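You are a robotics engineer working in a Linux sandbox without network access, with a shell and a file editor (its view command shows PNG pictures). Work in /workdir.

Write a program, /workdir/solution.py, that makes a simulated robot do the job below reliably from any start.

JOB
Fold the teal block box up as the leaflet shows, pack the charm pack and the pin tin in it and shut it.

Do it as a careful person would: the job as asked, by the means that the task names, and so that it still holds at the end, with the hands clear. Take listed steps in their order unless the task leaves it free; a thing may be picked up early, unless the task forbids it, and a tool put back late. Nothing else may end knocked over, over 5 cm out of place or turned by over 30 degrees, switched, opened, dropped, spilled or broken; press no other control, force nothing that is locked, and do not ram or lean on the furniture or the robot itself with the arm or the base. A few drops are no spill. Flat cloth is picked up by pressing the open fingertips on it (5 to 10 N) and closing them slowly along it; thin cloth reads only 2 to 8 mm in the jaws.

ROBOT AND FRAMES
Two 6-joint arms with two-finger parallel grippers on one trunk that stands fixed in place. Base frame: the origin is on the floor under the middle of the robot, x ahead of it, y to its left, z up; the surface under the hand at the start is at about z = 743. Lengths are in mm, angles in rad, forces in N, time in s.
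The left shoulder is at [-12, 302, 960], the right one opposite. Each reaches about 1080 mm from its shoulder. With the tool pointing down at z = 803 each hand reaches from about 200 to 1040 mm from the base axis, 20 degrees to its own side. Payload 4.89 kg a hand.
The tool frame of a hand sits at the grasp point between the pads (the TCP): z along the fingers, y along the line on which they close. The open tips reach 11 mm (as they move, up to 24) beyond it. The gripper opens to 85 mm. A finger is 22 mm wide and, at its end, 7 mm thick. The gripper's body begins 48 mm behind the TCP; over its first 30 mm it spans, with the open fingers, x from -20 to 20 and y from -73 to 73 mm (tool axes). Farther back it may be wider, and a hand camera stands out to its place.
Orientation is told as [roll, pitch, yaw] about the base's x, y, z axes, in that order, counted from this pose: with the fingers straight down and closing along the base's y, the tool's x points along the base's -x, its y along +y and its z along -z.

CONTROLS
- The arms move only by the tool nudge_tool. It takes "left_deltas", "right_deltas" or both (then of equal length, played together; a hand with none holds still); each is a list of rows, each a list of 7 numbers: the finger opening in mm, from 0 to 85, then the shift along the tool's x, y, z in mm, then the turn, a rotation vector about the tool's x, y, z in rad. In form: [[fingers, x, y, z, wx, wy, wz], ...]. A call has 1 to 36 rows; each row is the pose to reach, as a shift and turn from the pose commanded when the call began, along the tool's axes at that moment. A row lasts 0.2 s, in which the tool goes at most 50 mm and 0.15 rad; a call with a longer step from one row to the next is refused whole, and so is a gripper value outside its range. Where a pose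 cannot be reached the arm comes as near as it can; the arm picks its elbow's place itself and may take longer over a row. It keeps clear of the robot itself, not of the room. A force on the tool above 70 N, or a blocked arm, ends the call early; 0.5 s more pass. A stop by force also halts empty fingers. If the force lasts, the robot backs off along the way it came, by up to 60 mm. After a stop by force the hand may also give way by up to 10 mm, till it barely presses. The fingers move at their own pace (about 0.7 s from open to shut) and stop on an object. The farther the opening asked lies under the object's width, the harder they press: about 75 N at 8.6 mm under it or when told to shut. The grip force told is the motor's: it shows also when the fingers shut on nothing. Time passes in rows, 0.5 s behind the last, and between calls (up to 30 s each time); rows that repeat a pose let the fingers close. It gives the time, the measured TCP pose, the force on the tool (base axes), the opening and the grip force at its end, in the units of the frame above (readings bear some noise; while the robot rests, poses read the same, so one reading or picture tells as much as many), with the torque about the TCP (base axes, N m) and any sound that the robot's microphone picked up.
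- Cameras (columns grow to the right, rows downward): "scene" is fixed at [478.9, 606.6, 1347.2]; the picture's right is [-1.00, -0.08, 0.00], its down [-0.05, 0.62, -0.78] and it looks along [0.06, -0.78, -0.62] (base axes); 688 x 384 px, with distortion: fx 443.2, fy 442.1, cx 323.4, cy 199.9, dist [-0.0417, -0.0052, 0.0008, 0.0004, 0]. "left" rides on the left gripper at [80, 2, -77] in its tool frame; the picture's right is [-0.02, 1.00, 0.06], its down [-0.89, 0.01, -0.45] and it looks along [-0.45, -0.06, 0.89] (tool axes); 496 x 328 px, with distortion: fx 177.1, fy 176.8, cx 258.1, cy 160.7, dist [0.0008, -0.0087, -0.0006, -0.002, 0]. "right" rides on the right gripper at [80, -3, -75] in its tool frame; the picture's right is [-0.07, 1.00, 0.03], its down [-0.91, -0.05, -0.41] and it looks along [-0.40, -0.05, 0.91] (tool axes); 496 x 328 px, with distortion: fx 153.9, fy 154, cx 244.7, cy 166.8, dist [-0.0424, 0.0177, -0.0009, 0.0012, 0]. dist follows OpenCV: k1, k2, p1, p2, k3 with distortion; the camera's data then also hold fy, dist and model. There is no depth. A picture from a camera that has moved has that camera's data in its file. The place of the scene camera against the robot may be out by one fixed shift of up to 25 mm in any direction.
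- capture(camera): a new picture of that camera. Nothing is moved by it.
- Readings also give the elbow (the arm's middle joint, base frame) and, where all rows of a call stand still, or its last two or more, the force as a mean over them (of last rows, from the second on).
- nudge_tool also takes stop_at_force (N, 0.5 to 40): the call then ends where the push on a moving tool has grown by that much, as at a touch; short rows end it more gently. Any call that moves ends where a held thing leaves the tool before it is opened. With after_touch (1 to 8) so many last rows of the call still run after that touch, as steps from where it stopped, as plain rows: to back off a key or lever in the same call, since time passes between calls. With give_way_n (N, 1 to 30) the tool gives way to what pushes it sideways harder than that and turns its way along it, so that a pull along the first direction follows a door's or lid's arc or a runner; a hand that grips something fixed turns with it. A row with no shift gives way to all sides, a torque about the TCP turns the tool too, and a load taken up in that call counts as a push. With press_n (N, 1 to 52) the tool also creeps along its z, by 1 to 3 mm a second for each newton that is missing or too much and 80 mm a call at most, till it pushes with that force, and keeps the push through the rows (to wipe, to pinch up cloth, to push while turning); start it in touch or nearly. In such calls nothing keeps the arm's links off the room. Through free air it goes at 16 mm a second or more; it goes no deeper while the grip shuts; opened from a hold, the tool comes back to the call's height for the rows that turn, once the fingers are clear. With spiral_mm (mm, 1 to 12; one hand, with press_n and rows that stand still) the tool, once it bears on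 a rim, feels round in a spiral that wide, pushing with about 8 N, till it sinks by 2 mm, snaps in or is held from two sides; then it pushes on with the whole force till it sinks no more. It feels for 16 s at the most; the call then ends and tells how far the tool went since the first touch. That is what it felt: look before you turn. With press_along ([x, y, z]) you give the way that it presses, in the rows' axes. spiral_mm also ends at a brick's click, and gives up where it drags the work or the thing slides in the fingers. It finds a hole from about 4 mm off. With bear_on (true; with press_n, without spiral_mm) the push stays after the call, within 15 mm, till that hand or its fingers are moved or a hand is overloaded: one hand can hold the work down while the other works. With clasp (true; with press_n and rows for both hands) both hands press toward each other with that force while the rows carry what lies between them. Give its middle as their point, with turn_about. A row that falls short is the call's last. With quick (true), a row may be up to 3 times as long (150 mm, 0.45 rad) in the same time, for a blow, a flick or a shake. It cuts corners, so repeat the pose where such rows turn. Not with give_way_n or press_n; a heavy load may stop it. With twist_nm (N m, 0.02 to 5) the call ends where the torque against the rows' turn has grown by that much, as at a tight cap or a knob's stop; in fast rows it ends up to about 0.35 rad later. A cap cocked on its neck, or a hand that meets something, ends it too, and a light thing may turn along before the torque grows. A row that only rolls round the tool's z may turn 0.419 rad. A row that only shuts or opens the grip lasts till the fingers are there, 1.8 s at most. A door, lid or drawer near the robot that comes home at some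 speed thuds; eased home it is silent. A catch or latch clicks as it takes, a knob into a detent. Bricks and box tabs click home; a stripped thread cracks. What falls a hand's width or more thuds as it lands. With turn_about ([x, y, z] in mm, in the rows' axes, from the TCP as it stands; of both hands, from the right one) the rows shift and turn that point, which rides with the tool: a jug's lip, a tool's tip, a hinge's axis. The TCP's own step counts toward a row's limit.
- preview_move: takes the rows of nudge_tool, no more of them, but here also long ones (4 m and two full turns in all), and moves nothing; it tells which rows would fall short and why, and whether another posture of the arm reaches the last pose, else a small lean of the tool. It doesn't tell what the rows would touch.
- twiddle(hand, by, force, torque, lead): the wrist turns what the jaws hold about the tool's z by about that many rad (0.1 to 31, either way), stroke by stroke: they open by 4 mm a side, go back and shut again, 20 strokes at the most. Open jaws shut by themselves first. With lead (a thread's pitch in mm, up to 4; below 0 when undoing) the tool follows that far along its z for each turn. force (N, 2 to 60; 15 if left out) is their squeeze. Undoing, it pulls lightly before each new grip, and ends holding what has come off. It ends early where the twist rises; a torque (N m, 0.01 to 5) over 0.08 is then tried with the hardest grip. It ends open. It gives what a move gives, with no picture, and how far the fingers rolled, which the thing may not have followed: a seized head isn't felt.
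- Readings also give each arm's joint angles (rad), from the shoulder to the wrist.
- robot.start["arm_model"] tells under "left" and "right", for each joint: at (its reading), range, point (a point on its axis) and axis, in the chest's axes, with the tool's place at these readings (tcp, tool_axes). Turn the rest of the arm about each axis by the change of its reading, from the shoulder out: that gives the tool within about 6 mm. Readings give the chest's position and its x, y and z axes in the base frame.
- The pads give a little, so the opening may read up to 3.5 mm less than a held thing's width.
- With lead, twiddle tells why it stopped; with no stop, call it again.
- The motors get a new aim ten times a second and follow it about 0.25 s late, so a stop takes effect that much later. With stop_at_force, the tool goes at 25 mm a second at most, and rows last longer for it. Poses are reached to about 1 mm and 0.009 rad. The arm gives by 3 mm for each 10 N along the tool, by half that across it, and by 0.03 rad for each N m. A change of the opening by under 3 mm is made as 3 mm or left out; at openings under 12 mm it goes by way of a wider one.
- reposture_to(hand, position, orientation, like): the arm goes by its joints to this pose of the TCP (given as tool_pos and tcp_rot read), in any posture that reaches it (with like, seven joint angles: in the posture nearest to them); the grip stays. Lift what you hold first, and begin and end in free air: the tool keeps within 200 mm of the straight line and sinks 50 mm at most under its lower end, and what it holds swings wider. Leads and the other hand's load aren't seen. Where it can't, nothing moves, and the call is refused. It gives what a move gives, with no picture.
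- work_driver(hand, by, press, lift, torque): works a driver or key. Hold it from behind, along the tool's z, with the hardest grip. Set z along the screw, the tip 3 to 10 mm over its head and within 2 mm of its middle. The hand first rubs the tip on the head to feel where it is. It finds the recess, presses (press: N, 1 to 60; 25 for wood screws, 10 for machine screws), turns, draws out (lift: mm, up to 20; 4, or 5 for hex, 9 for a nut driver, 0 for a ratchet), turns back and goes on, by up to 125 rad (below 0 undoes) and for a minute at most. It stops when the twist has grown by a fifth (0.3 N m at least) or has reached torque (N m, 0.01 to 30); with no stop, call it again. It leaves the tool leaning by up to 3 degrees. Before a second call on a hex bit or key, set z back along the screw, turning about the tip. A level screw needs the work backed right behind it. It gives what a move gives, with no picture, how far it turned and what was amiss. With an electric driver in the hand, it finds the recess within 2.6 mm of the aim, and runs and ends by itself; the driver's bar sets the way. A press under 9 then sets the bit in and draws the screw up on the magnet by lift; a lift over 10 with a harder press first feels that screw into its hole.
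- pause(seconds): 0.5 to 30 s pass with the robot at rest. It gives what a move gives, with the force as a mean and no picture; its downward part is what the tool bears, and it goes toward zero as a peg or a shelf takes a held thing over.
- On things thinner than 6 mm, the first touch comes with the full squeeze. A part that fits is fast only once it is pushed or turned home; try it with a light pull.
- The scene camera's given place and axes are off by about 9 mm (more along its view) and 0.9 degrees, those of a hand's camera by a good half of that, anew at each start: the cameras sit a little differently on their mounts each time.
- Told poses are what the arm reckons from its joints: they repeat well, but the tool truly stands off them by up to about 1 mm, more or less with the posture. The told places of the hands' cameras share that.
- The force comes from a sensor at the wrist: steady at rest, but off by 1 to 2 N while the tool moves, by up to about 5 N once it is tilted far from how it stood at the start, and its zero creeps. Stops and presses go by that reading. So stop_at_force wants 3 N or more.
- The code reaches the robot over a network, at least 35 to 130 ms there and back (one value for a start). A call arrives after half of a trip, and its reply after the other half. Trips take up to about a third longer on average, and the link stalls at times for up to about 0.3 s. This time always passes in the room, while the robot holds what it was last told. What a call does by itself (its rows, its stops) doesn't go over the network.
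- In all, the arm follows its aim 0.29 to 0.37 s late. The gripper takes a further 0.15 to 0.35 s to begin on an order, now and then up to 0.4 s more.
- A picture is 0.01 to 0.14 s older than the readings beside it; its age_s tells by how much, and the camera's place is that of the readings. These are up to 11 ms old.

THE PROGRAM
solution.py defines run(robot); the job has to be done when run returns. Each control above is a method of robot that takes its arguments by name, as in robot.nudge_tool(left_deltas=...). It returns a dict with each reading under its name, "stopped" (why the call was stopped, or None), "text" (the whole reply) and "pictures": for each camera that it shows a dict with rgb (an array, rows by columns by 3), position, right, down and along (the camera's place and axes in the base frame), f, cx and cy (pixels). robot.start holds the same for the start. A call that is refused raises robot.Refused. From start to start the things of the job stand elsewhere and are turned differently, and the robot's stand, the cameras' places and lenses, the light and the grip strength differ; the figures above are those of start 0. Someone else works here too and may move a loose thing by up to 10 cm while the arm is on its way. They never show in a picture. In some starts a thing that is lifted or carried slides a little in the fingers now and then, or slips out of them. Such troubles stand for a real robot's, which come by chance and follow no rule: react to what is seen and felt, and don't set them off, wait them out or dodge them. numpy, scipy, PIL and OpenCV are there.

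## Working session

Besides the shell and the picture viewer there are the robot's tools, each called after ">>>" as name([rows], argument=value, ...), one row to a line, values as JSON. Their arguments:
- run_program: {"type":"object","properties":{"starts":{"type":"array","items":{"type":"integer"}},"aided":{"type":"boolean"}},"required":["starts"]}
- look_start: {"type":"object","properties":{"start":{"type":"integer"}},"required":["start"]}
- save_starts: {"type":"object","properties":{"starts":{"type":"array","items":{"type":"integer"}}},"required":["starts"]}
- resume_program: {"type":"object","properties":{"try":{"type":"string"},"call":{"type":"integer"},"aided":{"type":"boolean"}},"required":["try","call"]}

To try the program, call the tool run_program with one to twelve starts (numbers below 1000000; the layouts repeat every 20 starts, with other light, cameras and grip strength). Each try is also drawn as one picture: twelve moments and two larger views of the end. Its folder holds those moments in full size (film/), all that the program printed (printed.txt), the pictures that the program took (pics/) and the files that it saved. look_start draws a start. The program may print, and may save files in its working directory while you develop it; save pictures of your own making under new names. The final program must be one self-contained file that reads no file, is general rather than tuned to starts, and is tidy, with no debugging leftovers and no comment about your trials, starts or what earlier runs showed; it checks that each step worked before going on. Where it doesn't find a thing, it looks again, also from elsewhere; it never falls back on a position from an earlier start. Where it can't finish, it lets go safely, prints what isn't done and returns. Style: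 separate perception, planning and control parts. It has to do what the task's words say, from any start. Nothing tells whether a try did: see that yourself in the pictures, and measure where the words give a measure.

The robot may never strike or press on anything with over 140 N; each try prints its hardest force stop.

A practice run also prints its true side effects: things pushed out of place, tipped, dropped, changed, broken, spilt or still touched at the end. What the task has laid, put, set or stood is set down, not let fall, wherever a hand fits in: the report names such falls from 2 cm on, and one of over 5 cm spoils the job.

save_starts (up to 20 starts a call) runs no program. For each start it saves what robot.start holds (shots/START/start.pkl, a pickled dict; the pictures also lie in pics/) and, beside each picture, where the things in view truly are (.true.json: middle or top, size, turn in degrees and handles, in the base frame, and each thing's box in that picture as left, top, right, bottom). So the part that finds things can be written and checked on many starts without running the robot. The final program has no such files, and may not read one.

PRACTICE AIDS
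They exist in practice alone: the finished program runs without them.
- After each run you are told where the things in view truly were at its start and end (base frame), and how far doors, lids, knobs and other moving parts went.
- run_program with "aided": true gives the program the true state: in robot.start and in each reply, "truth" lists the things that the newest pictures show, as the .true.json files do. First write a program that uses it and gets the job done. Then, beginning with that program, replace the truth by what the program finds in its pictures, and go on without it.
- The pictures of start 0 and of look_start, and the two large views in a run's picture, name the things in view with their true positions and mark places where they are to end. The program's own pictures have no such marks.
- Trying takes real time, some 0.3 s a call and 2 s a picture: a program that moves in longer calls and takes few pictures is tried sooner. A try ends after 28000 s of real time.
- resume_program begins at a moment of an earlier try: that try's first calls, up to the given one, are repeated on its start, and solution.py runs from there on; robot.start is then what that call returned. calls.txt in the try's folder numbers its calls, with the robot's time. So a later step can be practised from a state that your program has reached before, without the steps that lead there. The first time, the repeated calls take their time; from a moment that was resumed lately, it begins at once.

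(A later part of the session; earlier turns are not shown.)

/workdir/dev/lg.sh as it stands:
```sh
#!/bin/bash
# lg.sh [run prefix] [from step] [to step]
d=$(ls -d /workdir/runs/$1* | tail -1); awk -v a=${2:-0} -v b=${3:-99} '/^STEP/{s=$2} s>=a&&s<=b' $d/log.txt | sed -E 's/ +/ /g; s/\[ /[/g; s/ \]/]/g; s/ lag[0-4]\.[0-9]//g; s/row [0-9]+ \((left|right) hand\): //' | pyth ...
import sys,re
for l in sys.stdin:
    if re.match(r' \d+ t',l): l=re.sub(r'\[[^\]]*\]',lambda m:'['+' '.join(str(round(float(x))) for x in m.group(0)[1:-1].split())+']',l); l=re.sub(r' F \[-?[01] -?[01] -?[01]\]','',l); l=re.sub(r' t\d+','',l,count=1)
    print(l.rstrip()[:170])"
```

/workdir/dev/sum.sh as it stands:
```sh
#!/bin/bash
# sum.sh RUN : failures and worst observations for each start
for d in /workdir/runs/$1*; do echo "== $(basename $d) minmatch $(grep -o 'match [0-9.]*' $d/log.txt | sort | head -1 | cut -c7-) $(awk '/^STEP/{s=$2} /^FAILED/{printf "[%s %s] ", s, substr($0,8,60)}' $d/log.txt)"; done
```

>>> run_program(starts=[16,201,203,204,205,209,210,219], aided=true)

```text
start 16: the program ran to its end; ended at 617 s after 384 calls; force stops 0; side effects: none; picture: runs/053_start16/film.png
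truly, at the start (base frame, mm): teal block box middle [721.0, 154.0, 760.0], turned 53.0 degrees; charm pack middle [834.0, -107.0, 769.0], turned -121.0 degrees; teal block box inside top [720.0, 155.0, 762.0], turned 53.0 degrees; pin tin middle [889.0, -145.0, 771.0], turned 176.0 degrees; teal block box left lid wing middle [483.0, 212.0, 760.0], turned to 0.0 degrees (shut 90.0, open 0.0); teal block box lid middle [545.0, 288.0, 760.0], turned to 0.0 degrees (shut 90.0, open 0.0); teal block box left back ear middle [566.0, 136.0, 760.0], turned to 0.0 degrees (shut 90.0, open 0.0); teal block box lid flap middle [462.0, 350.0, 760.0], turned to 0.0 degrees (shut 90.0, open 0.0); teal block box back wall middle [631.0, 223.0, 760.0], turned to -0.0 degrees (shut 90.0, open 0.0); teal block box right lid wing middle [601.0, 368.0, 760.0], turned to 0.0 degrees (shut 90.0, open 0.0); teal block box right back ear middle [696.0, 308.0, 760.0], turned to 0.0 degrees (shut 90.0, open 0.0); teal block box left side middle [656.0, 68.0, 760.0], turned to -0.0 degrees (shut 90.0, open 0.0); purple-edged project board middle [715.0, 153.0, 754.0], turned -53.0 degrees; teal block box right side middle [786.0, 241.0, 760.0], turned to -0.0 degrees (shut 90.0, open 0.0)
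truly, at the end (base frame, mm): teal block box middle [736.0, 137.0, 760.0], turned 50.0 degrees; teal block box wall top middle [799.0, 83.0, 813.0], turned to 92.3 degrees (shut 90.0, open 0.0); teal block box back wall middle [669.0, 193.0, 787.0], turned to 87.8 degrees (shut 90.0, open 0.0); teal block box front wall middle [802.0, 81.0, 787.0], turned to 89.5 degrees (shut 90.0, open 0.0); teal block box inner wall middle [796.0, 85.0, 787.0], turned to 86.9 degrees (shut 90.0, open 0.0); teal block box lid flap middle [793.0, 88.0, 785.0], turned to 85.2 degrees (shut 90.0, open 0.0); teal block box lid middle [730.0, 141.0, 810.0], turned to 94.5 degrees (shut 90.0, open 0.0); teal block box left side middle [683.0, 75.0, 787.0], turned to 89.9 degrees (shut 90.0, open 0.0); teal block box left lid wing middle [684.0, 83.0, 789.0], turned to 96.5 degrees (shut 90.0, open 0.0); purple-edged project board middle [717.0, 153.0, 754.0], turned -53.0 degrees; teal block box right side middle [788.0, 199.0, 787.0], turned to 89.8 degrees (shut 90.0, open 0.0); block box leaflet middle [977.0, 364.0, 882.0], turned -57.0 degrees
truly, parts that move: teal block box left lid wing turns from 90 (shut) to 0 (open) degrees: 0 at the start, 0 to 172 on the way, 96.5 at the end; teal block box lid turns from 90 (shut) to 0 (open) degrees: 0 at the start, -1.6 to 94.6 on the way, 94.5 at the end; teal block box left back ear turns from 90 (shut) to 0 (open) degrees: 0 at the start, -78.9 to 167.3 on the way, 93.3 at the end; teal block box lid flap turns from 90 (shut) to 0 (open) degrees: 0 at the start, 0 to 104.4 on the way, 85.2 at the end; teal block box back wall turns from 90 (shut) to 0 (open) degrees: -0 at the start, -1.6 to 90.7 on the way, 87.8 at the end; teal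 block box right lid wing turns from 90 (shut) to 0 (open) degrees: 0 at the start, 0 to 172 on the way, 96.6 at the end; teal block box right back ear turns from 90 (shut) to 0 (open) degrees: 0 at the start, -78.9 to 167.5 on the way, 97.2 at the end; teal block box left side turns from 90 (shut) to 0 (open) degrees: -0 at the start, -0 to 162 on the way, 89.9 at the end
step 14 failed: the lid does not stay down
ALL DONE
t=617 calls=384 real=914

start 201: the program ran to its end; ended at 586 s after 370 calls; force stops 0; side effects: none; picture: runs/053_start201/film.png
truly, at the start (base frame, mm): teal block box middle [586.0, -56.0, 751.0], turned 7.0 degrees; charm pack middle [749.0, -337.0, 761.0], turned 18.0 degrees; teal block box inside top [586.0, -54.0, 753.0], turned 7.0 degrees; pin tin middle [604.0, -345.0, 761.0], turned -138.0 degrees; teal block box back wall middle [573.0, 57.0, 751.0], turned to -0.0 degrees (shut 90.0, open 0.0); teal block box lid middle [560.0, 164.0, 751.0], turned to 0.0 degrees (shut 90.0, open 0.0); teal block box left back ear middle [465.0, 43.0, 751.0], turned to 0.0 degrees (shut 90.0, open 0.0); purple-edged project board middle [636.0, 1.0, 745.0], turned -86.0 degrees; teal block box left lid wing middle [462.0, 156.0, 751.0], turned to 0.0 degrees (shut 90.0, open 0.0); teal block box right back ear middle [680.0, 69.0, 751.0], turned to 0.0 degrees (shut 90.0, open 0.0); teal block box right lid wing middle [656.0, 179.0, 751.0], turned to 0.0 degrees (shut 90.0, open 0.0); teal block box left side middle [478.0, -69.0, 751.0], turned to -0.0 degrees (shut 90.0, open 0.0); teal block box inner wall middle [606.0, -227.0, 751.0], turned to 0.0 degrees (shut 90.0, open 0.0); teal block box right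 side middle [693.0, -43.0, 751.0], turned to -0.0 degrees (shut 90.0, open 0.0); teal block box lid flap middle [547.0, 267.0, 751.0], turned to 0.0 degrees (shut 90.0, open 0.0); teal block box wall top middle [603.0, -198.0, 751.0], turned to -0.0 degrees (shut 90.0, open 0.0)
truly, at the end (base frame, mm): teal block box middle [584.0, -69.0, 751.0], turned 5.0 degrees; teal block box wall top middle [591.0, -152.0, 804.0], turned to 93.7 degrees (shut 90.0, open 0.0); teal block box front wall middle [591.0, -155.0, 778.0], turned to 89.5 degrees (shut 90.0, open 0.0); teal block box inner wall middle [590.0, -148.0, 778.0], turned to 85.5 degrees (shut 90.0, open 0.0); teal block box back wall middle [577.0, 19.0, 778.0], turned to 87.8 degrees (shut 90.0, open 0.0); teal block box lid flap middle [590.0, -144.0, 776.0], turned to 85.2 degrees (shut 90.0, open 0.0); teal block box left back ear middle [525.0, 10.0, 778.0], turned to 89.5 degrees (shut 90.0, open 0.0); teal block box lid middle [583.0, -62.0, 801.0], turned to 94.5 degrees (shut 90.0, open 0.0); purple-edged project board middle [636.0, -2.0, 745.0], turned -86.0 degrees; teal block box left lid wing middle [509.0, -70.0, 780.0], turned to 96.8 degrees (shut 90.0, open 0.0); teal block box left side middle [502.0, -75.0, 778.0], turned to 89.9 degrees (shut 90.0, open 0.0); teal block box right side middle [665.0, -62.0, 778.0], turned to 89.9 degrees (shut 90.0, open 0.0); block box leaflet middle [945.0, 17.0, 874.0], turned -87.0 degrees
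truly, parts that move: teal block box back wall turns from 90 (shut) to 0 (open) degrees: -0 at the start, -1.2 to 90.5 on the way, 87.8 at the end; teal block box lid turns from 90 (shut) to 0 (open) degrees: 0 at the start, -1.6 to 94.6 on the way, 94.5 at the end; teal block box left back ear turns from 90 (shut) to 0 (open) degrees: 0 at the start, -78.8 to 167.2 on the way, 89.5 at the end; teal block box left lid wing turns from 90 (shut) to 0 (open) degrees: 0 at the start, -0.1 to 172 on the way, 96.8 at the end; teal block box right back ear turns from 90 (shut) to 0 (open) degrees: 0 at the start, -78.9 to 167.1 on the way, 90.1 at the end; teal block box right lid wing turns from 90 (shut) to 0 (open) degrees: 0 at the start, 0 to 172 on the way, 96.9 at the end; teal block box left side turns from 90 (shut) to 0 (open) degrees: -0 at the start, -0 to 162.1 on the way, 89.9 at the end; teal block box inner wall turns from 90 (shut) to 0 (open) degrees: 0 at the start, 0 to 110.3 on the way, 85.5 at the end
ALL DONE
t=586 calls=370 real=872

start 203: the program ran to its end; ended at 542 s after 368 calls; force stops 0; side effects: none; picture: runs/053_start203/film.png
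truly, at the start (base frame, mm): teal block box middle [669.0, 243.0, 752.0], turned 38.0 degrees; charm pack middle [778.0, -13.0, 760.0], turned -152.0 degrees; teal block box inside top [668.0, 244.0, 754.0], turned 38.0 degrees; pin tin middle [986.0, 73.0, 763.0], turned 17.0 degrees; teal block box back wall middle [600.0, 332.0, 752.0], turned to -0.0 degrees (shut 90.0, open 0.0); teal block box left back ear middle [515.0, 265.0, 752.0], turned to 0.0 degrees (shut 90.0, open 0.0); teal block box lid middle [533.0, 417.0, 752.0], turned to 0.0 degrees (shut 90.0, open 0.0); teal block box left lid wing middle [454.0, 360.0, 752.0], turned to 0.0 degrees (shut 90.0, open 0.0); teal block box right back ear middle [685.0, 398.0, 752.0], turned to 0.0 degrees (shut 90.0, open 0.0); teal block box right lid wing middle [608.0, 480.0, 752.0], turned to 0.0 degrees (shut 90.0, open 0.0); teal block box left side middle [584.0, 176.0, 752.0], turned to -0.0 degrees (shut 90.0, open 0.0); teal block box lid flap middle [470.0, 499.0, 752.0], turned to 0.0 degrees (shut 90.0, open 0.0); purple-edged project board middle [713.0, 241.0, 746.0], turned -53.0 degrees; teal block box right side middle [755.0, 309.0, 752.0], turned to -0.0 degrees (shut 90.0, open 0.0); teal block box left front ear middle [654.0, 88.0, 752.0], turned to -0.0 degrees (shut 90.0, open 0.0); teal block box front wall middle [739.0, 153.0, 752.0], turned to -0.0 degrees (shut 90.0, open 0.0)
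truly, at the end (base frame, mm): teal block box middle [662.0, 245.0, 752.0], turned 38.0 degrees; charm pack middle [778.0, -13.0, 760.0], turned -152.0 degrees; teal block box inside top [661.0, 247.0, 754.0], turned 38.0 degrees; pin tin middle [686.0, 218.0, 766.0], turned 22.0 degrees; teal block box wall top middle [714.0, 179.0, 806.0], turned to 87.1 degrees (shut 90.0, open 0.0); teal block box front wall middle [716.0, 177.0, 779.0], turned to 89.5 degrees (shut 90.0, open 0.0); teal block box inner wall middle [711.0, 182.0, 780.0], turned to 92.2 degrees (shut 90.0, open 0.0); teal block box left side middle [598.0, 195.0, 779.0], turned to 89.0 degrees (shut 90.0, open 0.0); purple-edged project board middle [713.0, 242.0, 746.0], turned -53.0 degrees; teal block box right side middle [727.0, 295.0, 779.0], turned to 90.0 degrees (shut 90.0, open 0.0); teal block box left back ear middle [570.0, 279.0, 779.0], turned to 89.2 degrees (shut 90.0, open 0.0); teal block box right back ear middle [652.0, 344.0, 779.0], turned to 88.8 degrees (shut 90.0, open 0.0)
truly, parts that move: teal block box back wall turns from 90 (shut) to 0 (open) degrees: -0 at the start, -1.3 to 90.5 on the way, 5.6 at the end; teal block box left back ear turns from 90 (shut) to 0 (open) degrees: 0 at the start, -78.9 to 168 on the way, 89.2 at the end; teal block box lid turns from 90 (shut) to 0 (open) degrees: 0 at the start, -1.6 to 9.9 on the way, -0.9 at the end; teal block box left lid wing turns from 90 (shut) to 0 (open) degrees: 0 at the start, 0 to 172 on the way, 96.7 at the end; teal block box right back ear turns from 90 (shut) to 0 (open) degrees: 0 at the start, -78.9 to 168.1 on the way, 88.8 at the end; teal block box right lid wing turns from 90 (shut) to 0 (open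) degrees: 0 at the start, 0 to 172 on the way, 97 at the end; teal block box left side turns from 90 (shut) to 0 (open) degrees: -0 at the start, -0 to 162 on the way, 89 at the end; teal block box lid flap turns from 90 (shut) to 0 (open) degrees: 0 at the start, 0 to 103.9 on the way, 52.9 at the end
step 12 failed: stopped in row 4 (left hand): the held thing left the tool; the commanded pose is now the measured o
step 13 failed: the charm pack is not in the fingers
step 13 failed: the charm pack is not in the fingers
step 13 failed: the charm pack is not in the fingers
GAVE UP pack the second item
t=542 calls=368 real=783

start 204: the program ran to its end; ended at 342 s after 228 calls; force stops 0; side effects: kit front is still touched; kit inner is still touched; picture: runs/053_start204/film.png
truly, at the start (base frame, mm): teal block box middle [724.0, 28.0, 741.0], turned 10.0 degrees; charm pack middle [825.0, -290.0, 749.0], turned -15.0 degrees; teal block box inside top [724.0, 30.0, 742.0], turned 10.0 degrees; pin tin middle [859.0, -159.0, 752.0], turned 29.0 degrees; teal block box left back ear middle [598.0, 119.0, 741.0], turned to 0.0 degrees (shut 90.0, open 0.0); teal block box left lid wing middle [588.0, 232.0, 741.0], turned to 0.0 degrees (shut 90.0, open 0.0); teal block box left side middle [618.0, 9.0, 741.0], turned to -0.0 degrees (shut 90.0, open 0.0); teal block box back wall middle [704.0, 140.0, 741.0], turned to -0.0 degrees (shut 90.0, open 0.0); teal block box lid middle [684.0, 246.0, 741.0], turned to 0.0 degrees (shut 90.0, open 0.0); teal block box left front ear middle [638.0, -102.0, 741.0], turned to -0.0 degrees (shut 90.0, open 0.0); purple-edged project board middle [721.0, 30.0, 735.0], turned -87.0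 degrees; teal block box inner wall middle [755.0, -142.0, 741.0], turned to -0.0 degrees (shut 90.0, open 0.0); teal block box wall top middle [750.0, -113.0, 741.0], turned to -0.0 degrees (shut 90.0, open 0.0); teal block box lid flap middle [666.0, 347.0, 741.0], turned to 0.0 degrees (shut 90.0, open 0.0); teal block box front wall middle [745.0, -83.0, 741.0], turned to -0.0 degrees (shut 90.0, open 0.0); teal block box right back ear middle [810.0, 158.0, 741.0], turned to 0.0 degrees (shut 90.0, open 0.0)
truly, at the end (base frame, mm): teal block box middle [720.0, -14.0, 806.0], turned 12.0 degrees; charm pack middle [826.0, -290.0, 749.0], turned -15.0 degrees; teal block box inside top [719.0, -12.0, 807.0], turned 12.0 degrees; pin tin middle [860.0, -159.0, 752.0], turned 29.0 degrees; teal block box left front ear middle [692.0, -98.0, 857.0], turned to 89.5 degrees (shut 90.0, open 0.0); teal block box wall top middle [746.0, -82.0, 877.0], turned to 41.8 degrees (shut 90.0, open 0.0); teal block box inner wall middle [740.0, -74.0, 854.0], turned to 112.1 degrees (shut 90.0, open 0.0); teal block box front wall middle [743.0, -91.0, 850.0], turned to 88.6 degrees (shut 90.0, open 0.0); teal block box right front ear middle [793.0, -76.0, 841.0], turned to 89.5 degrees (shut 90.0, open 0.0); teal block box left side middle [644.0, -25.0, 845.0], turned to 90.0 degrees (shut 90.0, open 0.0); teal block box right side middle [802.0, 9.0, 819.0], turned to 88.2 degrees (shut 90.0, open 0.0); teal block box left back ear middle [653.0, 57.0, 824.0], turned to 96.7 degrees (shut 90.0, open 0.0); purple-edged project board middle [723.0, 30.0, 735.0], turned -87.0 degrees; teal block box right back ear middle [754.0, 83.0, 807.0], turned to 88.0 degrees (shut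 90.0, open 0.0); teal block box back wall middle [693.0, 94.0, 784.0], turned to 1.6 degrees (shut 90.0, open 0.0); block box leaflet middle [1047.0, -41.0, 863.0], turned -89.0 degrees
truly, parts that move: teal block box left back ear turns from 90 (shut) to 0 (open) degrees: 0 at the start, -78.8 to 168.2 on the way, 96.7 at the end; teal block box left lid wing turns from 90 (shut) to 0 (open) degrees: 0 at the start, 0 to 0.2 on the way, 0.2 at the end; teal block box left side turns from 90 (shut) to 0 (open) degrees: -0 at the start, -0 to 162 on the way, 90 at the end; teal block box back wall turns from 90 (shut) to 0 (open) degrees: -0 at the start, -1.3 to 1.6 on the way, 1.6 at the end; teal block box lid turns from 90 (shut) to 0 (open) degrees: 0 at the start, -0.3 to 1.7 on the way, -0 at the end; teal block box left front ear turns from 90 (shut) to 0 (open) degrees: -0 at the start, -78.9 to 167.4 on the way, 89.5 at the end; teal block box inner wall turns from 90 (shut) to 0 (open) degrees: -0 at the start, -0 to 134.8 on the way, 112.1 at the end; teal block box wall top turns from 90 (shut) to 0 (open) degrees: -0 at the start, -7.1 to 72.8 on the way, 41.8 at the end
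step 7 failed: the tabs do not click home
step 7 failed: the box does not look as it should
step 7 failed: the box does not look as it should
GAVE UP roll the front wall over and lock it
t=342 calls=228 real=578

start 205: the program ran to its end; ended at 516 s after 343 calls; force stops 0; side effects: none; picture: runs/053_start205/film.png
truly, at the start (base frame, mm): teal block box middle [739.0, -7.0, 753.0], turned 6.0 degrees; charm pack middle [753.0, -314.0, 761.0], turned 137.0 degrees; teal block box inside top [738.0, -6.0, 754.0], turned 6.0 degrees; pin tin middle [672.0, -267.0, 763.0], turned 172.0 degrees; teal block box left lid wing middle [619.0, 206.0, 753.0], turned to 0.0 degrees (shut 90.0, open 0.0); teal block box left back ear middle [620.0, 94.0, 753.0], turned to 0.0 degrees (shut 90.0, open 0.0); teal block box lid middle [716.0, 213.0, 753.0], turned to 0.0 degrees (shut 90.0, open 0.0); teal block box back wall middle [727.0, 105.0, 753.0], turned to -0.0 degrees (shut 90.0, open 0.0); teal block box lid flap middle [706.0, 316.0, 753.0], turned to 0.0 degrees (shut 90.0, open 0.0); teal block box left side middle [631.0, -18.0, 753.0], turned to -0.0 degrees (shut 90.0, open 0.0); teal block box right lid wing middle [813.0, 226.0, 753.0], turned to 0.0 degrees (shut 90.0, open 0.0); purple-edged project board middle [736.0, -5.0, 747.0], turned -85.0 degrees; teal block box right back ear middle [835.0, 116.0, 753.0], turned to 0.0 degrees (shut 90.0, open 0.0); teal block box left front ear middle [642.0, -130.0, 753.0], turned to -0.0 degrees (shut 90.0, open 0.0); teal block box right side middle [846.0, 4.0, 753.0], turned to -0.0 degrees (shut 90.0, open 0.0); teal block box front wall middle [750.0, -120.0, 753.0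], turned to -0.0 degrees (shut 90.0, open 0.0)
truly, at the end (base frame, mm): teal block box middle [735.0, -18.0, 753.0], turned 5.0 degrees; teal block box wall top middle [742.0, -102.0, 806.0], turned to 83.0 degrees (shut 90.0, open 0.0); teal block box front wall middle [742.0, -105.0, 779.0], turned to 89.5 degrees (shut 90.0, open 0.0); teal block box inner wall middle [742.0, -98.0, 780.0], turned to 96.2 degrees (shut 90.0, open 0.0); teal block box left front ear middle [690.0, -106.0, 779.0], turned to 89.6 degrees (shut 90.0, open 0.0); teal block box lid flap middle [741.0, -93.0, 777.0], turned to 85.3 degrees (shut 90.0, open 0.0); teal block box back wall middle [727.0, 69.0, 779.0], turned to 87.8 degrees (shut 90.0, open 0.0); teal block box left back ear middle [676.0, 60.0, 779.0], turned to 89.5 degrees (shut 90.0, open 0.0); teal block box lid middle [734.0, -11.0, 802.0], turned to 94.5 degrees (shut 90.0, open 0.0); teal block box left lid wing middle [660.0, -20.0, 782.0], turned to 96.6 degrees (shut 90.0, open 0.0); teal block box left side middle [653.0, -25.0, 779.0], turned to 89.7 degrees (shut 90.0, open 0.0); teal block box right side middle [816.0, -11.0, 779.0], turned to 89.7 degrees (shut 90.0, open 0.0); purple-edged project board middle [739.0, -4.0, 747.0], turned -85.0 degrees; block box leaflet middle [1084.0, 14.0, 875.0], turned -97.0 degrees
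truly, parts that move: teal block box left lid wing turns from 90 (shut) to 0 (open) degrees: 0 at the start, 0 to 172 on the way, 96.6 at the end; teal block box left back ear turns from 90 (shut) to 0 (open) degrees: 0 at the start, -78.8 to 168.9 on the way, 89.5 at the end; teal block box lid turns from 90 (shut) to 0 (open) degrees: 0 at the start, -1.7 to 94.5 on the way, 94.5 at the end; teal block box back wall turns from 90 (shut) to 0 (open) degrees: -0 at the start, -0.1 to 90.5 on the way, 87.8 at the end; teal block box lid flap turns from 90 (shut) to 0 (open) degrees: 0 at the start, 0 to 104 on the way, 85.3 at the end; teal block box left side turns from 90 (shut) to 0 (open) degrees: -0 at the start, -0 to 162.1 on the way, 89.7 at the end; teal block box right lid wing turns from 90 (shut) to 0 (open) degrees: 0 at the start, 0 to 172 on the way, 96.6 at the end; teal block box right back ear turns from 90 (shut) to 0 (open) degrees: 0 at the start, -78.9 to 167.6 on the way, 90.1 at the end
ALL DONE
t=515 calls=343 real=785

start 209: the program ran to its end; ended at 477 s after 327 calls; force stops 0; side effects: none; picture: runs/053_start209/film.png
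truly, at the start (base frame, mm): teal block box middle [453.0, -28.0, 744.0], turned 19.0 degrees; charm pack middle [459.0, -380.0, 753.0], turned 66.0 degrees; teal block box inside top [453.0, -27.0, 746.0], turned 19.0 degrees; pin tin middle [341.0, -381.0, 755.0], turned 85.0 degrees; teal block box right side middle [556.0, 6.0, 744.0], turned to -0.0 degrees (shut 90.0, open 0.0); teal block box right back ear middle [519.0, 113.0, 744.0], turned to 0.0 degrees (shut 90.0, open 0.0); purple-edged project board middle [455.0, -23.0, 738.0], turned -90.0 degrees; teal block box right front ear middle [592.0, -100.0, 744.0], turned to -0.0 degrees (shut 90.0, open 0.0); teal block box back wall middle [417.0, 79.0, 744.0], turned to -0.0 degrees (shut 90.0, open 0.0); block box leaflet middle [779.0, -117.0, 866.0], turned -95.0 degrees; teal block box front wall middle [489.0, -136.0, 744.0], turned to -0.0 degrees (shut 90.0, open 0.0); teal block box right lid wing middle [474.0, 216.0, 744.0], turned to 0.0 degrees (shut 90.0, open 0.0); teal block box wall top middle [499.0, -164.0, 744.0], turned to -0.0 degrees (shut 90.0, open 0.0); teal block box lid middle [382.0, 181.0, 744.0], turned to -0.0 degrees (shut 90.0, open 0.0); teal block box left side middle [351.0, -63.0, 744.0], turned to -0.0 degrees (shut 90.0, open 0.0); teal block box inner wall middle [508.0, -192.0, 744.0], turned to -0.0 degrees (shut 90.0, open 0.0)
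truly, at the end (base frame, mm): teal block box middle [459.0, -27.0, 744.0], turned 18.0 degrees; charm pack middle [459.0, -380.0, 753.0], turned 66.0 degrees; teal block box inside top [458.0, -26.0, 746.0], turned 18.0 degrees; pin tin middle [342.0, -381.0, 755.0], turned 85.0 degrees; teal block box left front ear middle [434.0, -123.0, 771.0], turned to 89.6 degrees (shut 90.0, open 0.0); teal block box wall top middle [484.0, -107.0, 797.0], turned to 90.5 degrees (shut 90.0, open 0.0); teal block box front wall middle [485.0, -110.0, 771.0], turned to 89.5 degrees (shut 90.0, open 0.0); teal block box inner wall middle [483.0, -103.0, 771.0], turned to 88.7 degrees (shut 90.0, open 0.0); teal block box left side middle [381.0, -52.0, 771.0], turned to 89.2 degrees (shut 90.0, open 0.0); purple-edged project board middle [456.0, -23.0, 738.0], turned -90.0 degrees; teal block box left back ear middle [384.0, 32.0, 771.0], turned to 97.9 degrees (shut 90.0, open 0.0); teal block box right side middle [537.0, -2.0, 771.0], turned to 89.2 degrees (shut 90.0, open 0.0); teal block box right back ear middle [485.0, 64.0, 771.0], turned to 97.1 degrees (shut 90.0, open 0.0); teal block box back wall middle [424.0, 80.0, 748.0], turned to 8.2 degrees (shut 90.0, open 0.0); teal block box left lid wing middle [320.0, 160.0, 783.0], turned to 97.0 degrees (shut 90.0, open 0.0); block box leaflet middle [779.0, -117.0, 866.0], turned -95.0 degrees
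truly, parts that move: teal block box right side turns from 90 (shut) to 0 (open) degrees: -0 at the start, -0 to 161.8 on the way, 89.2 at the end; teal block box right back ear turns from 90 (shut) to 0 (open) degrees: 0 at the start, -78.9 to 168.1 on the way, 97.1 at the end; teal block box right front ear turns from 90 (shut) to 0 (open) degrees: -0 at the start, -78.9 to 166.9 on the way, 89.6 at the end; teal block box back wall turns from 90 (shut) to 0 (open) degrees: -0 at the start, -0.2 to 90.7 on the way, 8.2 at the end; teal block box front wall turns from 90 (shut) to 0 (open) degrees: -0 at the start, -0 to 90.5 on the way, 89.5 at the end; teal block box right lid wing turns from 90 (shut) to 0 (open) degrees: 0 at the start, 0 to 172 on the way, 97.1 at the end; teal block box wall top turns from 90 (shut) to 0 (open) degrees: -0 at the start, -0.1 to 90.6 on the way, 90.5 at the end; teal block box lid turns from 90 (shut) to 0 (open) degrees: -0 at the start, -1.7 to 9.5 on the way, -0.9 at the end
step 12 failed: the pin tin is not in the fingers
step 12 failed: the fingers do not get down beside the pin tin
step 12 failed: the pin tin is not in the fingers
GAVE UP pack the first of the two items
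t=477 calls=327 real=702

start 210: the program ran to its end; ended at 533 s after 348 calls; force stops 0; side effects: none; picture: runs/053_start210/film.png
truly, at the start (base frame, mm): teal block box middle [730.0, 186.0, 753.0], turned 37.0 degrees; charm pack middle [751.0, -103.0, 762.0], turned 174.0 degrees; teal block box inside top [729.0, 187.0, 755.0], turned 37.0 degrees; pin tin middle [881.0, -150.0, 764.0], turned 164.0 degrees; teal block box right lid wing middle [673.0, 424.0, 753.0], turned to 0.0 degrees (shut 90.0, open 0.0); teal block box lid middle [597.0, 362.0, 753.0], turned to 0.0 degrees (shut 90.0, open 0.0); teal block box lid flap middle [534.0, 444.0, 753.0], turned to 0.0 degrees (shut 90.0, open 0.0); teal block box back wall middle [662.0, 276.0, 753.0], turned to -0.0 degrees (shut 90.0, open 0.0); teal block box right back ear middle [749.0, 341.0, 753.0], turned to 0.0 degrees (shut 90.0, open 0.0); teal block box left lid wing middle [517.0, 306.0, 753.0], turned to 0.0 degrees (shut 90.0, open 0.0); teal block box left back ear middle [576.0, 210.0, 753.0], turned to 0.0 degrees (shut 90.0, open 0.0); teal block box right side middle [817.0, 251.0, 753.0], turned to -0.0 degrees (shut 90.0, open 0.0); purple-edged project board middle [733.0, 184.0, 747.0], turned -58.0 degrees; teal block box left front ear middle [712.0, 31.0, 753.0], turned to -0.0 degrees (shut 90.0, open 0.0); teal block box left side middle [644.0, 120.0, 753.0], turned to -0.0 degrees (shut 90.0, open 0.0)
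truly, at the end (base frame, mm): teal block box middle [726.0, 187.0, 753.0], turned 36.0 degrees; charm pack middle [752.0, -102.0, 762.0], turned 174.0 degrees; teal block box inside top [725.0, 188.0, 755.0], turned 36.0 degrees; pin tin middle [700.0, 165.0, 767.0], turned -160.0 degrees; teal block box wall top middle [775.0, 119.0, 806.0], turned to 94.6 degrees (shut 90.0, open 0.0); teal block box front wall middle [777.0, 117.0, 780.0], turned to 89.5 degrees (shut 90.0, open 0.0); teal block box inner wall middle [773.0, 123.0, 780.0], turned to 84.6 degrees (shut 90.0, open 0.0); teal block box left side middle [660.0, 139.0, 780.0], turned to 89.9 degrees (shut 90.0, open 0.0); purple-edged project board middle [735.0, 186.0, 747.0], turned -58.0 degrees; teal block box left back ear middle [634.0, 224.0, 780.0], turned to 88.7 degrees (shut 90.0, open 0.0); teal block box right side middle [792.0, 235.0, 780.0], turned to 89.9 degrees (shut 90.0, open 0.0); teal block box right back ear middle [719.0, 286.0, 780.0], turned to 88.1 degrees (shut 90.0, open 0.0); teal block box back wall middle [660.0, 278.0, 757.0], turned to 8.7 degrees (shut 90.0, open 0.0)
truly, parts that move: teal block box right lid wing turns from 90 (shut) to 0 (open) degrees: 0 at the start, 0 to 172 on the way, 97.4 at the end; teal block box lid turns from 90 (shut) to 0 (open) degrees: 0 at the start, -1.6 to 10.5 on the way, -0.8 at the end; teal block box lid flap turns from 90 (shut) to 0 (open) degrees: 0 at the start, 0 to 104.6 on the way, 52.5 at the end; teal block box back wall turns from 90 (shut) to 0 (open) degrees: -0 at the start, -1 to 90.5 on the way, 8.7 at the end; teal block box right back ear turns from 90 (shut) to 0 (open) degrees: 0 at the start, -78.9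 to 167.7 on the way, 88.1 at the end; teal block box left lid wing turns from 90 (shut) to 0 (open) degrees: 0 at the start, 0 to 172 on the way, 97.3 at the end; teal block box left back ear turns from 90 (shut) to 0 (open) degrees: 0 at the start, -78.9 to 167.4 on the way, 88.7 at the end; teal block box right side turns from 90 (shut) to 0 (open) degrees: -0 at the start, -0 to 161.9 on the way, 89.9 at the end
step 13 failed: the charm pack is not in the fingers
step 13 failed: the charm pack is not in the fingers
step 13 failed: the charm pack is not in the fingers
GAVE UP pack the second item
t=533 calls=348 real=771

start 219: the program ran to its end; ended at 349 s after 237 calls; force stops 0; side effects: none; picture: runs/053_start219/film.png
truly, at the start (base frame, mm): teal block box middle [723.0, 76.0, 749.0], turned -3.0 degrees; charm pack middle [799.0, -296.0, 757.0], turned 170.0 degrees; teal block box inside top [724.0, 78.0, 751.0], turned -3.0 degrees; pin tin middle [763.0, -180.0, 760.0], turned 139.0 degrees; teal block box left back ear middle [621.0, 194.0, 749.0], turned to 0.0 degrees (shut 90.0, open 0.0); teal block box back wall middle [729.0, 190.0, 749.0], turned to -0.0 degrees (shut 90.0, open 0.0); teal block box left lid wing middle [637.0, 306.0, 749.0], turned to 0.0 degrees (shut 90.0, open 0.0); teal block box lid middle [735.0, 297.0, 749.0], turned to 0.0 degrees (shut 90.0, open 0.0); teal block box left side middle [615.0, 82.0, 749.0], turned to -0.0 degrees (shut 90.0, open 0.0); purple-edged project board middle [720.0, 81.0, 743.0], turned -84.0 degrees; teal block box inner wall middle [715.0, -96.0, 749.0], turned to 0.0 degrees (shut 90.0, open 0.0); teal block box right back ear middle [837.0, 183.0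, 749.0], turned to 0.0 degrees (shut 90.0, open 0.0); teal block box right lid wing middle [832.0, 296.0, 749.0], turned to 0.0 degrees (shut 90.0, open 0.0); teal block box left front ear middle [610.0, -31.0, 749.0], turned to -0.0 degrees (shut 90.0, open 0.0); teal block box lid flap middle [740.0, 401.0, 749.0], turned to 0.0 degrees (shut 90.0, open 0.0); teal block box wall top middle [716.0, -67.0, 749.0], turned to -0.0 degrees (shut 90.0, open 0.0)
truly, at the end (base frame, mm): teal block box middle [723.0, 46.0, 749.0], turned -5.0 degrees; charm pack middle [801.0, -297.0, 756.0], turned 170.0 degrees; teal block box inside top [724.0, 47.0, 751.0], turned -5.0 degrees; pin tin middle [765.0, -180.0, 760.0], turned 139.0 degrees; teal block box inner wall middle [715.0, -55.0, 814.0], turned to 71.3 degrees (shut 90.0, open 0.0); teal block box left front ear middle [664.0, -35.0, 777.0], turned to 86.7 degrees (shut 90.0, open 0.0); teal block box front wall middle [715.0, -57.0, 771.0], turned to 52.0 degrees (shut 90.0, open 0.0); teal block box left side middle [641.0, 52.0, 776.0], turned to 88.0 degrees (shut 90.0, open 0.0); teal block box right front ear middle [770.0, -43.0, 777.0], turned to 87.4 degrees (shut 90.0, open 0.0); purple-edged project board middle [723.0, 81.0, 743.0], turned -84.0 degrees; teal block box right side middle [806.0, 39.0, 776.0], turned to 88.0 degrees (shut 90.0, open 0.0); teal block box left back ear middle [677.0, 133.0, 777.0], turned to 88.8 degrees (shut 90.0, open 0.0); teal block box right back ear middle [783.0, 126.0, 777.0], turned to 87.2 degrees (shut 90.0, open 0.0); teal block box back wall middle [732.0, 158.0, 750.0], turned to 0.1 degrees (shut 90.0, open 0.0); block box leaflet middle [1095.0, 14.0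, 872.0], turned -85.0 degrees; teal block box lid middle [741.0, 266.0, 750.0], turned to -0.1 degrees (shut 90.0, open 0.0)
truly, parts that move: teal block box left back ear turns from 90 (shut) to 0 (open) degrees: 0 at the start, -78.9 to 171.2 on the way, 88.8 at the end; teal block box back wall turns from 90 (shut) to 0 (open) degrees: -0 at the start, -2.1 to 1.3 on the way, 0.1 at the end; teal block box left lid wing turns from 90 (shut) to 0 (open) degrees: 0 at the start, 0 to 0 on the way, 0 at the end; teal block box lid turns from 90 (shut) to 0 (open) degrees: 0 at the start, -0.9 to 1.8 on the way, -0.1 at the end; teal block box left side turns from 90 (shut) to 0 (open) degrees: -0 at the start, -0 to 162 on the way, 88 at the end; teal block box inner wall turns from 90 (shut) to 0 (open) degrees: 0 at the start, 0 to 121.2 on the way, 71.3 at the end; teal block box right back ear turns from 90 (shut) to 0 (open) degrees: 0 at the start, -78.9 to 167.4 on the way, 87.2 at the end; teal block box right lid wing turns from 90 (shut) to 0 (open) degrees: 0 at the start, 0 to 0 on the way, 0 at the end
step 7 failed: the box does not look as it should
step 7 failed: the box does not look as it should
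step 7 failed: the box does not look as it should
GAVE UP roll the front wall over and lock it
t=349 calls=237 real=545
```

```bash
cd /workdir; dev/sum.sh 053
```

```text
== 053_start16 minmatch 0.67 [14 the lid does not stay down] 
== 053_start201 minmatch 0.71 
== 053_start203 minmatch 0.87 [12 stopped in row 4 (left hand): the held thing left the tool; ] [13 the charm pack is not in the fingers] [13 the charm pack is not in the fingers] [13 the charm pack is not in the fingers] 
== 053_start204 minmatch 0.36 [7 the tabs do not click home] [7 the box does not look as it should] [7 the box does not look as it should] 
== 053_start205 minmatch 0.72 
== 053_start209 minmatch 0.80 [12 the pin tin is not in the fingers] [12 the fingers do not get down beside the pin tin] [12 the pin tin is not in the fingers] 
== 053_start210 minmatch 0.88 [13 the charm pack is not in the fingers] [13 the charm pack is not in the fingers] [13 the charm pack is not in the fingers] 
== 053_start219 minmatch 0.24 [7 the box does not look as it should] [7 the box does not look as it should] [7 the box does not look as it should] 
```

```bash
cd /workdir; dev/lg.sh 053_start210 13 13 | head -42; dev/lg.sh 053_start209 12 12 | head -38
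```

```text
STEP 13 pack the second item call 291
 292 l16 [-143 -161 115] lag87.9 w85.0/85 g0 r16 [-134 -262 218] lag46.8
 ITEM charm pack [-151.6 -248.2 0.] err [-0.4 -2.] 2.0
 296 l4 [-141 -164 65] lag88.0 w85.0/85 g0
 297 l13 [-141 -164 64] lag111.2 w85.0/85 g0
 298 l2 [-141 -164 76] lag111.0 w85.0/85 g0
 299 l1 [-141 -164 69] w64.0/64 g0
 300 l1 [-141 -164 68] w61.2/61 g0
 301 l1 [-141 -164 67] w58.0/58 g0
 302 l1 [-141 -164 67] F [0 2 0] w55.2/55 g0
 303 l1 [-141 -164 66] w52.0/52 g0
 304 l1 [-141 -164 66] w49.2/49 g0
 305 l1 [-141 -164 65] w46.0/46 g0
 306 l1 [-141 -164 65] w43.2/43 g0
 307 l1 [-141 -164 64] w40.0/40 g0
 308 l4 [-141 -163 142] w40.0/40 g0
FAILED the charm pack is not in the fingers
 309 l2 [-141 -164 153] w40.0/40 g0
 310 r2 [-134 -262 227] lag46.8
 311 l4 [-146 -201 131] lag61.7 F [-2 3 2] w85.0/85 g0 r4 [-144 -290 233] lag13.8 F [1 -3 -1]
 ITEM charm pack [-148.6 -246.7 0.] err [1.1 1.] 2.0
 315 l4 [-146 -201 131] lag100.5 F [-2 4 2] w85.0/85 g0
 316 l13 [-146 -201 131] lag146.7 F [-2 4 2] w85.0/85 g0
 317 l2 [-146 -201 142] lag144.8 F [-2 4 -2] w85.0/85 g0
 318 l1 [-147 -201 135] F [-2 4 -2] w64.4/64 g0
 319 l1 [-146 -201 135] F [-2 4 -2] w61.2/61 g0
 320 l1 [-146 -201 134] F [-2 5 -2] w58.4/58 g0
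 321 l1 [-146 -201 133] F [-2 5 -2] w55.2/55 g0
 322 l1 [-146 -201 132] F [-2 5 -2] w52.4/52 g0
 323 l1 [-146 -201 132] F [-2 5 -2] w49.2/49 g0
 324 l1 [-146 -201 131] F [-2 5 -2] w45.2/46 g0
 325 l1 [-147 -200 131] F [-2 5 -2] w42.4/43 g0
 326 l1 [-146 -202 131] F [-2 4 -2] w39.6/40 g0
 327 l4 [-146 -200 181] lag26.7 F [-3 8 -12] w39.6/40 g0
FAILED the charm pack is not in the fingers
 328 l2 [-146 -200 181] lag36.6 F [-2 8 -12] w39.6/40 g0
 329 r2 [-144 -290 246] lag12.4 F [0 -8 6]
 330 l4 [-145 -211 183] lag98.4 F [-1 13 4] w85.0/85 g0 r4 [-147 -296 238] lag6.6 F [0 -13 -2]
 ITEM charm pack [-149.5 -247.9 0.] err [1.1 -0.5] 2.0
 334 l4 [-145 -210 182] lag145.7 F [-2 14 4] w85.0/85 g0
 335 l13 [-145 -210 182] lag194.4 F [-2 14 5] w85.0/85 g0
 336 l2 [-145 -210 184] lag184.5 F [-1 13 1] w85.0/85 g0
STEP 12 pack the first of the two items call 272
 273 r4 [-2 199 100] lag20.2
 274 l14 [28 169 216] r14 [-76 -145 216]
 ITEM charm pack [-110.7 -335.3 0.] err [0.6 -0.2] -2.0
 278 l15 [-145 -140 141] lag177.0 F [3 9 7] w84.8/85 g0 r15 [-184 -219 227] lag51.1 F [-2 -9 -7]
 ITEM pin tin [-222. -302.5 0.] err [1.6 -2.7] 5.0
 282 l2 [-142 -146 141] lag183.3 F [1 13 5] w84.8/85 g0 r2 [-184 -221 227] lag50.7 F [0 -14 -5]
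 ITEM pin tin [-222. -302.5 0.] err [1.6 -2.7] 5.0
 286 l4 [-142 -146 140] lag201.5 F [1 13 6] w84.8/85 g0
 287 l13 [-142 -146 140] lag230.1 F [1 13 6] w84.8/85 g0
 288 l2 [-142 -145 147] lag226.5 F [1 13 -6] w84.8/85 g0
 289 l1 [-142 -145 139] F [0 14 -6] w58.8/59 g0
 290 l1 [-142 -145 138] F [0 14 -6] w55.9/56 g0
 291 l1 [-142 -145 138] F [0 14 -6] w52.8/53 g0
 292 l1 [-142 -145 137] F [0 14 -6] w49.9/50 g0
 293 l1 [-142 -145 137] F [1 14 -6] w46.8/47 g0
 294 l1 [-142 -145 137] F [2 14 -6] w43.9/44 g0
 295 l1 [-142 -145 136] F [0 15 -7] w40.8/41 g0
 296 l1 [-142 -145 136] F [1 14 -7] w37.9/38 g0
 297 l1 [-142 -145 136] F [1 14 -7] w34.8/35 g0
 298 l4 [-140 -146 193] lag19.5 F [9 21 -16] w34.8/35 g0
FAILED the pin tin is not in the fingers
 299 l2 [-140 -146 194] lag29.2 F [9 22 -16] w34.8/35 g0
 300 r2 [-183 -221 242] lag49.1 F [-8 -21 6]
 301 l7 [-141 -148 210] lag211.1 F [4 17 -7] w85.0/85 g0 r7 [-190 -225 242] lag42.8 F [-3 -16 7]
 ITEM pin tin [-222. -302.5 0.] err [1.6 -2.7] 5.0
 305 l4 [-140 -150 166] lag212.7 F [6 9 5] w84.8/85 g0
 306 l13 [-141 -151 163] lag242.8 w84.8/85 g0 FELT
FAILED the fingers do not get down beside the pin tin
 307 l2 [-141 -151 174] w85.0/85 g0
 308 r2 [-192 -224 247] lag41.1
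 309 l6 [-152 -174 165] lag164.6 F [7 13 5] w84.8/85 g0 r6 [-201 -232 241] lag29.2 F [-8 -15 -5]
 ITEM pin tin [-222. -302.5 0.] err [1.6 -2.7] 5.0
 313 l4 [-152 -174 165] lag191.9 F [8 15 6] w84.8/85 g0
 314 l13 [-151 -174 164] lag226.1 F [8 15 6] w84.8/85 g0
 315 l2 [-151 -172 170] lag222.0 F [10 15 -6] w85.0/85 g0
 316 l1 [-152 -173 162] F [9 14 -6] w59.2/59 g0
 317 l1 [-152 -173 162] F [9 15 -6] w55.9/56 g0
```

```bash
cd /workdir && dev/lg.sh 053_start203 12 13 | grep -v "l1 .* g0$" | head -36; dev/lg.sh 053_start204 7 7 | head -48
```

```text
STEP 12 pack the first of the two items call 264
 265 r4 [-1 197 96] lag28.1 bw=6
 266 l12 [18 132 217] r12 [-21 -198 215]
 ITEM pin tin [147.3 -328.1 0.] err [-5.7 5.4] -17.0
 270 l26 [148 -326 99] w85.0/85 g0 r26 [-97 -343 235]
 ITEM pin tin [145.3 -334.8 0.] err [-3.2 -1.1] -17.0
 274 l4 [147 -334 49] w85.0/85 g0
 275 l13 [147 -333 4] lag8.4 F [-2 2 2] w85.0/85 g0 FELT
 276 l2 [147 -333 17] w85.0/85 g0
 281 l1 [148 -337 8] w48.1/47 g3
 282 l1 [148 -337 8] F [-1 2 1] w48.1/44 g26
 283 l4 [148 -337 86] w43.5/44 g0 the held thing left the tool
FAILED stopped in the held thing left the tool; the commanded pose is now the measured one
 284 l2 [148 -337 110] w44.0/44 g0
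 285 r2 [-98 -343 245]
 286 l2 [145 -334 96] w85.0/85 g0 r2 [-98 -342 236]
 ITEM pin tin [144.8 -339.5 0.] err [-3.7 -1.1] -14.0
 290 l4 [144 -338 46] w85.0/85 g0
 291 l13 [144 -338 4] lag8.3 w85.0/85 g0 FELT
 292 l2 [144 -338 18] w85.0/85 g0
 297 l1 [146 -342 8] w48.1/47 g2
 298 l1 [146 -342 9] w48.1/44 g26
 299 l4 [146 -342 86] F [-1 2 -1] w48.1/44 g26
 300 l10 [2 -36 91] w48.1/44 g27
 match 0.90 cpu 0.2
 OBS 303 err [-0.8 0.9 -0.3] 0.3 rbe 95/89
 304 l6 [2 -36 31] w48.1/44 g26
 305 l11 [3 -36 12] lag12.3 w48.1/44 g27 FELT
 307 l4 [1 -35 112] w61.6/61 g0
 match 0.90 cpu 0.2
 OBS 310 err [-0.9 0.9 -0.3] 0.3 rbe 94/89
 ITEM pin tin [1.9 -34. 3.] err [-2.3 1.9] -22.0
END item err [-0.9 0.9 -0.3] 0.3 rbe 94/89 cha [-2.2 2.9] pin [-2.3 1.9]
STEP 13 pack the second item call 311
 312 l8 [-61 -249 94] lag23.9 F [0 2 0] w85.0/85 g0 r8 [-97 -340 236]
 ITEM charm pack [-68.1 -277.1 0.] err [0.8 -1.6] 0.0
STEP 7 roll the front wall over and lock it call 132
 133 r14 [0 -209 100]
 134 r5 [0 -210 4]
 135 r8 [0 -210 0] FELT
 136 r3 [0 -203 0] F [1 -5 2]
 137 r1 [0 -202 0] F [-1 -13 3]
 138 r1 [0 -202 0] lag5.2 F [-2 -14 3]
 139 r2 [1 -189 34] lag5.3 F [0 -12 6] wt=16 iw=24
 140 r5 [0 -214 45] wt=2 iw=22
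 141 r14 [0 -218 4]
 142 r16 [0 -86 64] F [0 -6 3] fw=90 wt=13 iw=37 lfe=90
 143 r6 [1 -80 58] lag10.4 F [-2 1 19] wt=67 iw=30
 144 r7 [0 -185 98] fw=47 wt=31 iw=25 lfe=89
 match 0.92 cpu 0.2
 OBS 147 err [-2.1 3.6 -0.1] 0.1 wt 43/31 iw 55/25
 148 r14 [-35 -185 100] w56.4/56 g0
 149 r8 [-35 -109 52] w56.4/56 g1 fw=77 wt=43 iw=30
 150 r18 [-34 -84 23] lag7.3 F [-2 -7 14] w14.3/13 g14 fw=90 wt=73 iw=98
 151 r1 [-34 -87 22] lag7.9 F [1 -11 14] w9.1/4 g63 wt=69 iw=111
 152 l4 [-2 10 96] lag22.6
 153 l13 [63 -92 96]
 154 l2 [63 -92 68]
 155 l4 [64 -94 60] lag7.9 F [-3 -3 27]
 156 l4 [64 -96 58] F [-3 -6 34]
 157 r1 [-33 -80 24] lag8.1 F [-1 2 0] w23.9/24 g1 iw=98
 158 l3 [63 -94 83] lag24.2 fw=88 iw=92
 159 l3 [63 -93 162] r3 [-35 -82 94] w23.9/24 g1 wt=65 iw=88 tilt11
 match 0.47 cpu 0.5
 OBS 162 err [12. 1. -29.1] 2.2 wt 87/65 iw 92/88
FAILED the tabs do not click home
 163 l2 [50 -86 172] l=2 tilt11
 164 r2 [-47 -71 110] w23.9/24 g2 tilt14
 match 0.42 cpu 0.5
 OBS 167 err [13.7 2.3 -35.1] 2.3 wt 87/65 iw 92/88
 168 l7 [0 15 107] r7 [-36 -185 100] w55.9/56 g0 fw=52 wt=47 iw=66 l=-0
 match 0.82 cpu 0.2
 OBS 171 err [-2.4 -4.3 -0.1] 0.0 fw 90/52 wt 87/47 iw 92/66
 172 l2 [0 15 106] r2 [-36 -186 101] w55.9/56 g0 rfe=89
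 match 0.82 cpu 0.2
 OBS 175 err [-0.7 -3.8 -0.1] 0.3 fw 90/52 wt 87/47 iw 92/66
 176 l5 [0 15 9]
 177 l4 [1 14 6] F [-11 4 40]
 178 l4 [1 14 6] F [-3 2 44]
 179 r8 [-35 -109 52] w55.9/56 g0
 180 r18 [-34 -71 26] lag12.4 F [2 22 11] w47.6/13 g79 fw=83 wt=-2 iw=127 lfe=92 rs=91 rfe=92
 181 r1 [-34 -72 24] lag11.4 F [4 26 8] w47.6/4 g78 iw=129 lfe=89 rfe=89
 182 l4 [-1 15 99] lag21.9 fw=90 wt=62 iw=118
 183 l13 [63 -92 96]
```

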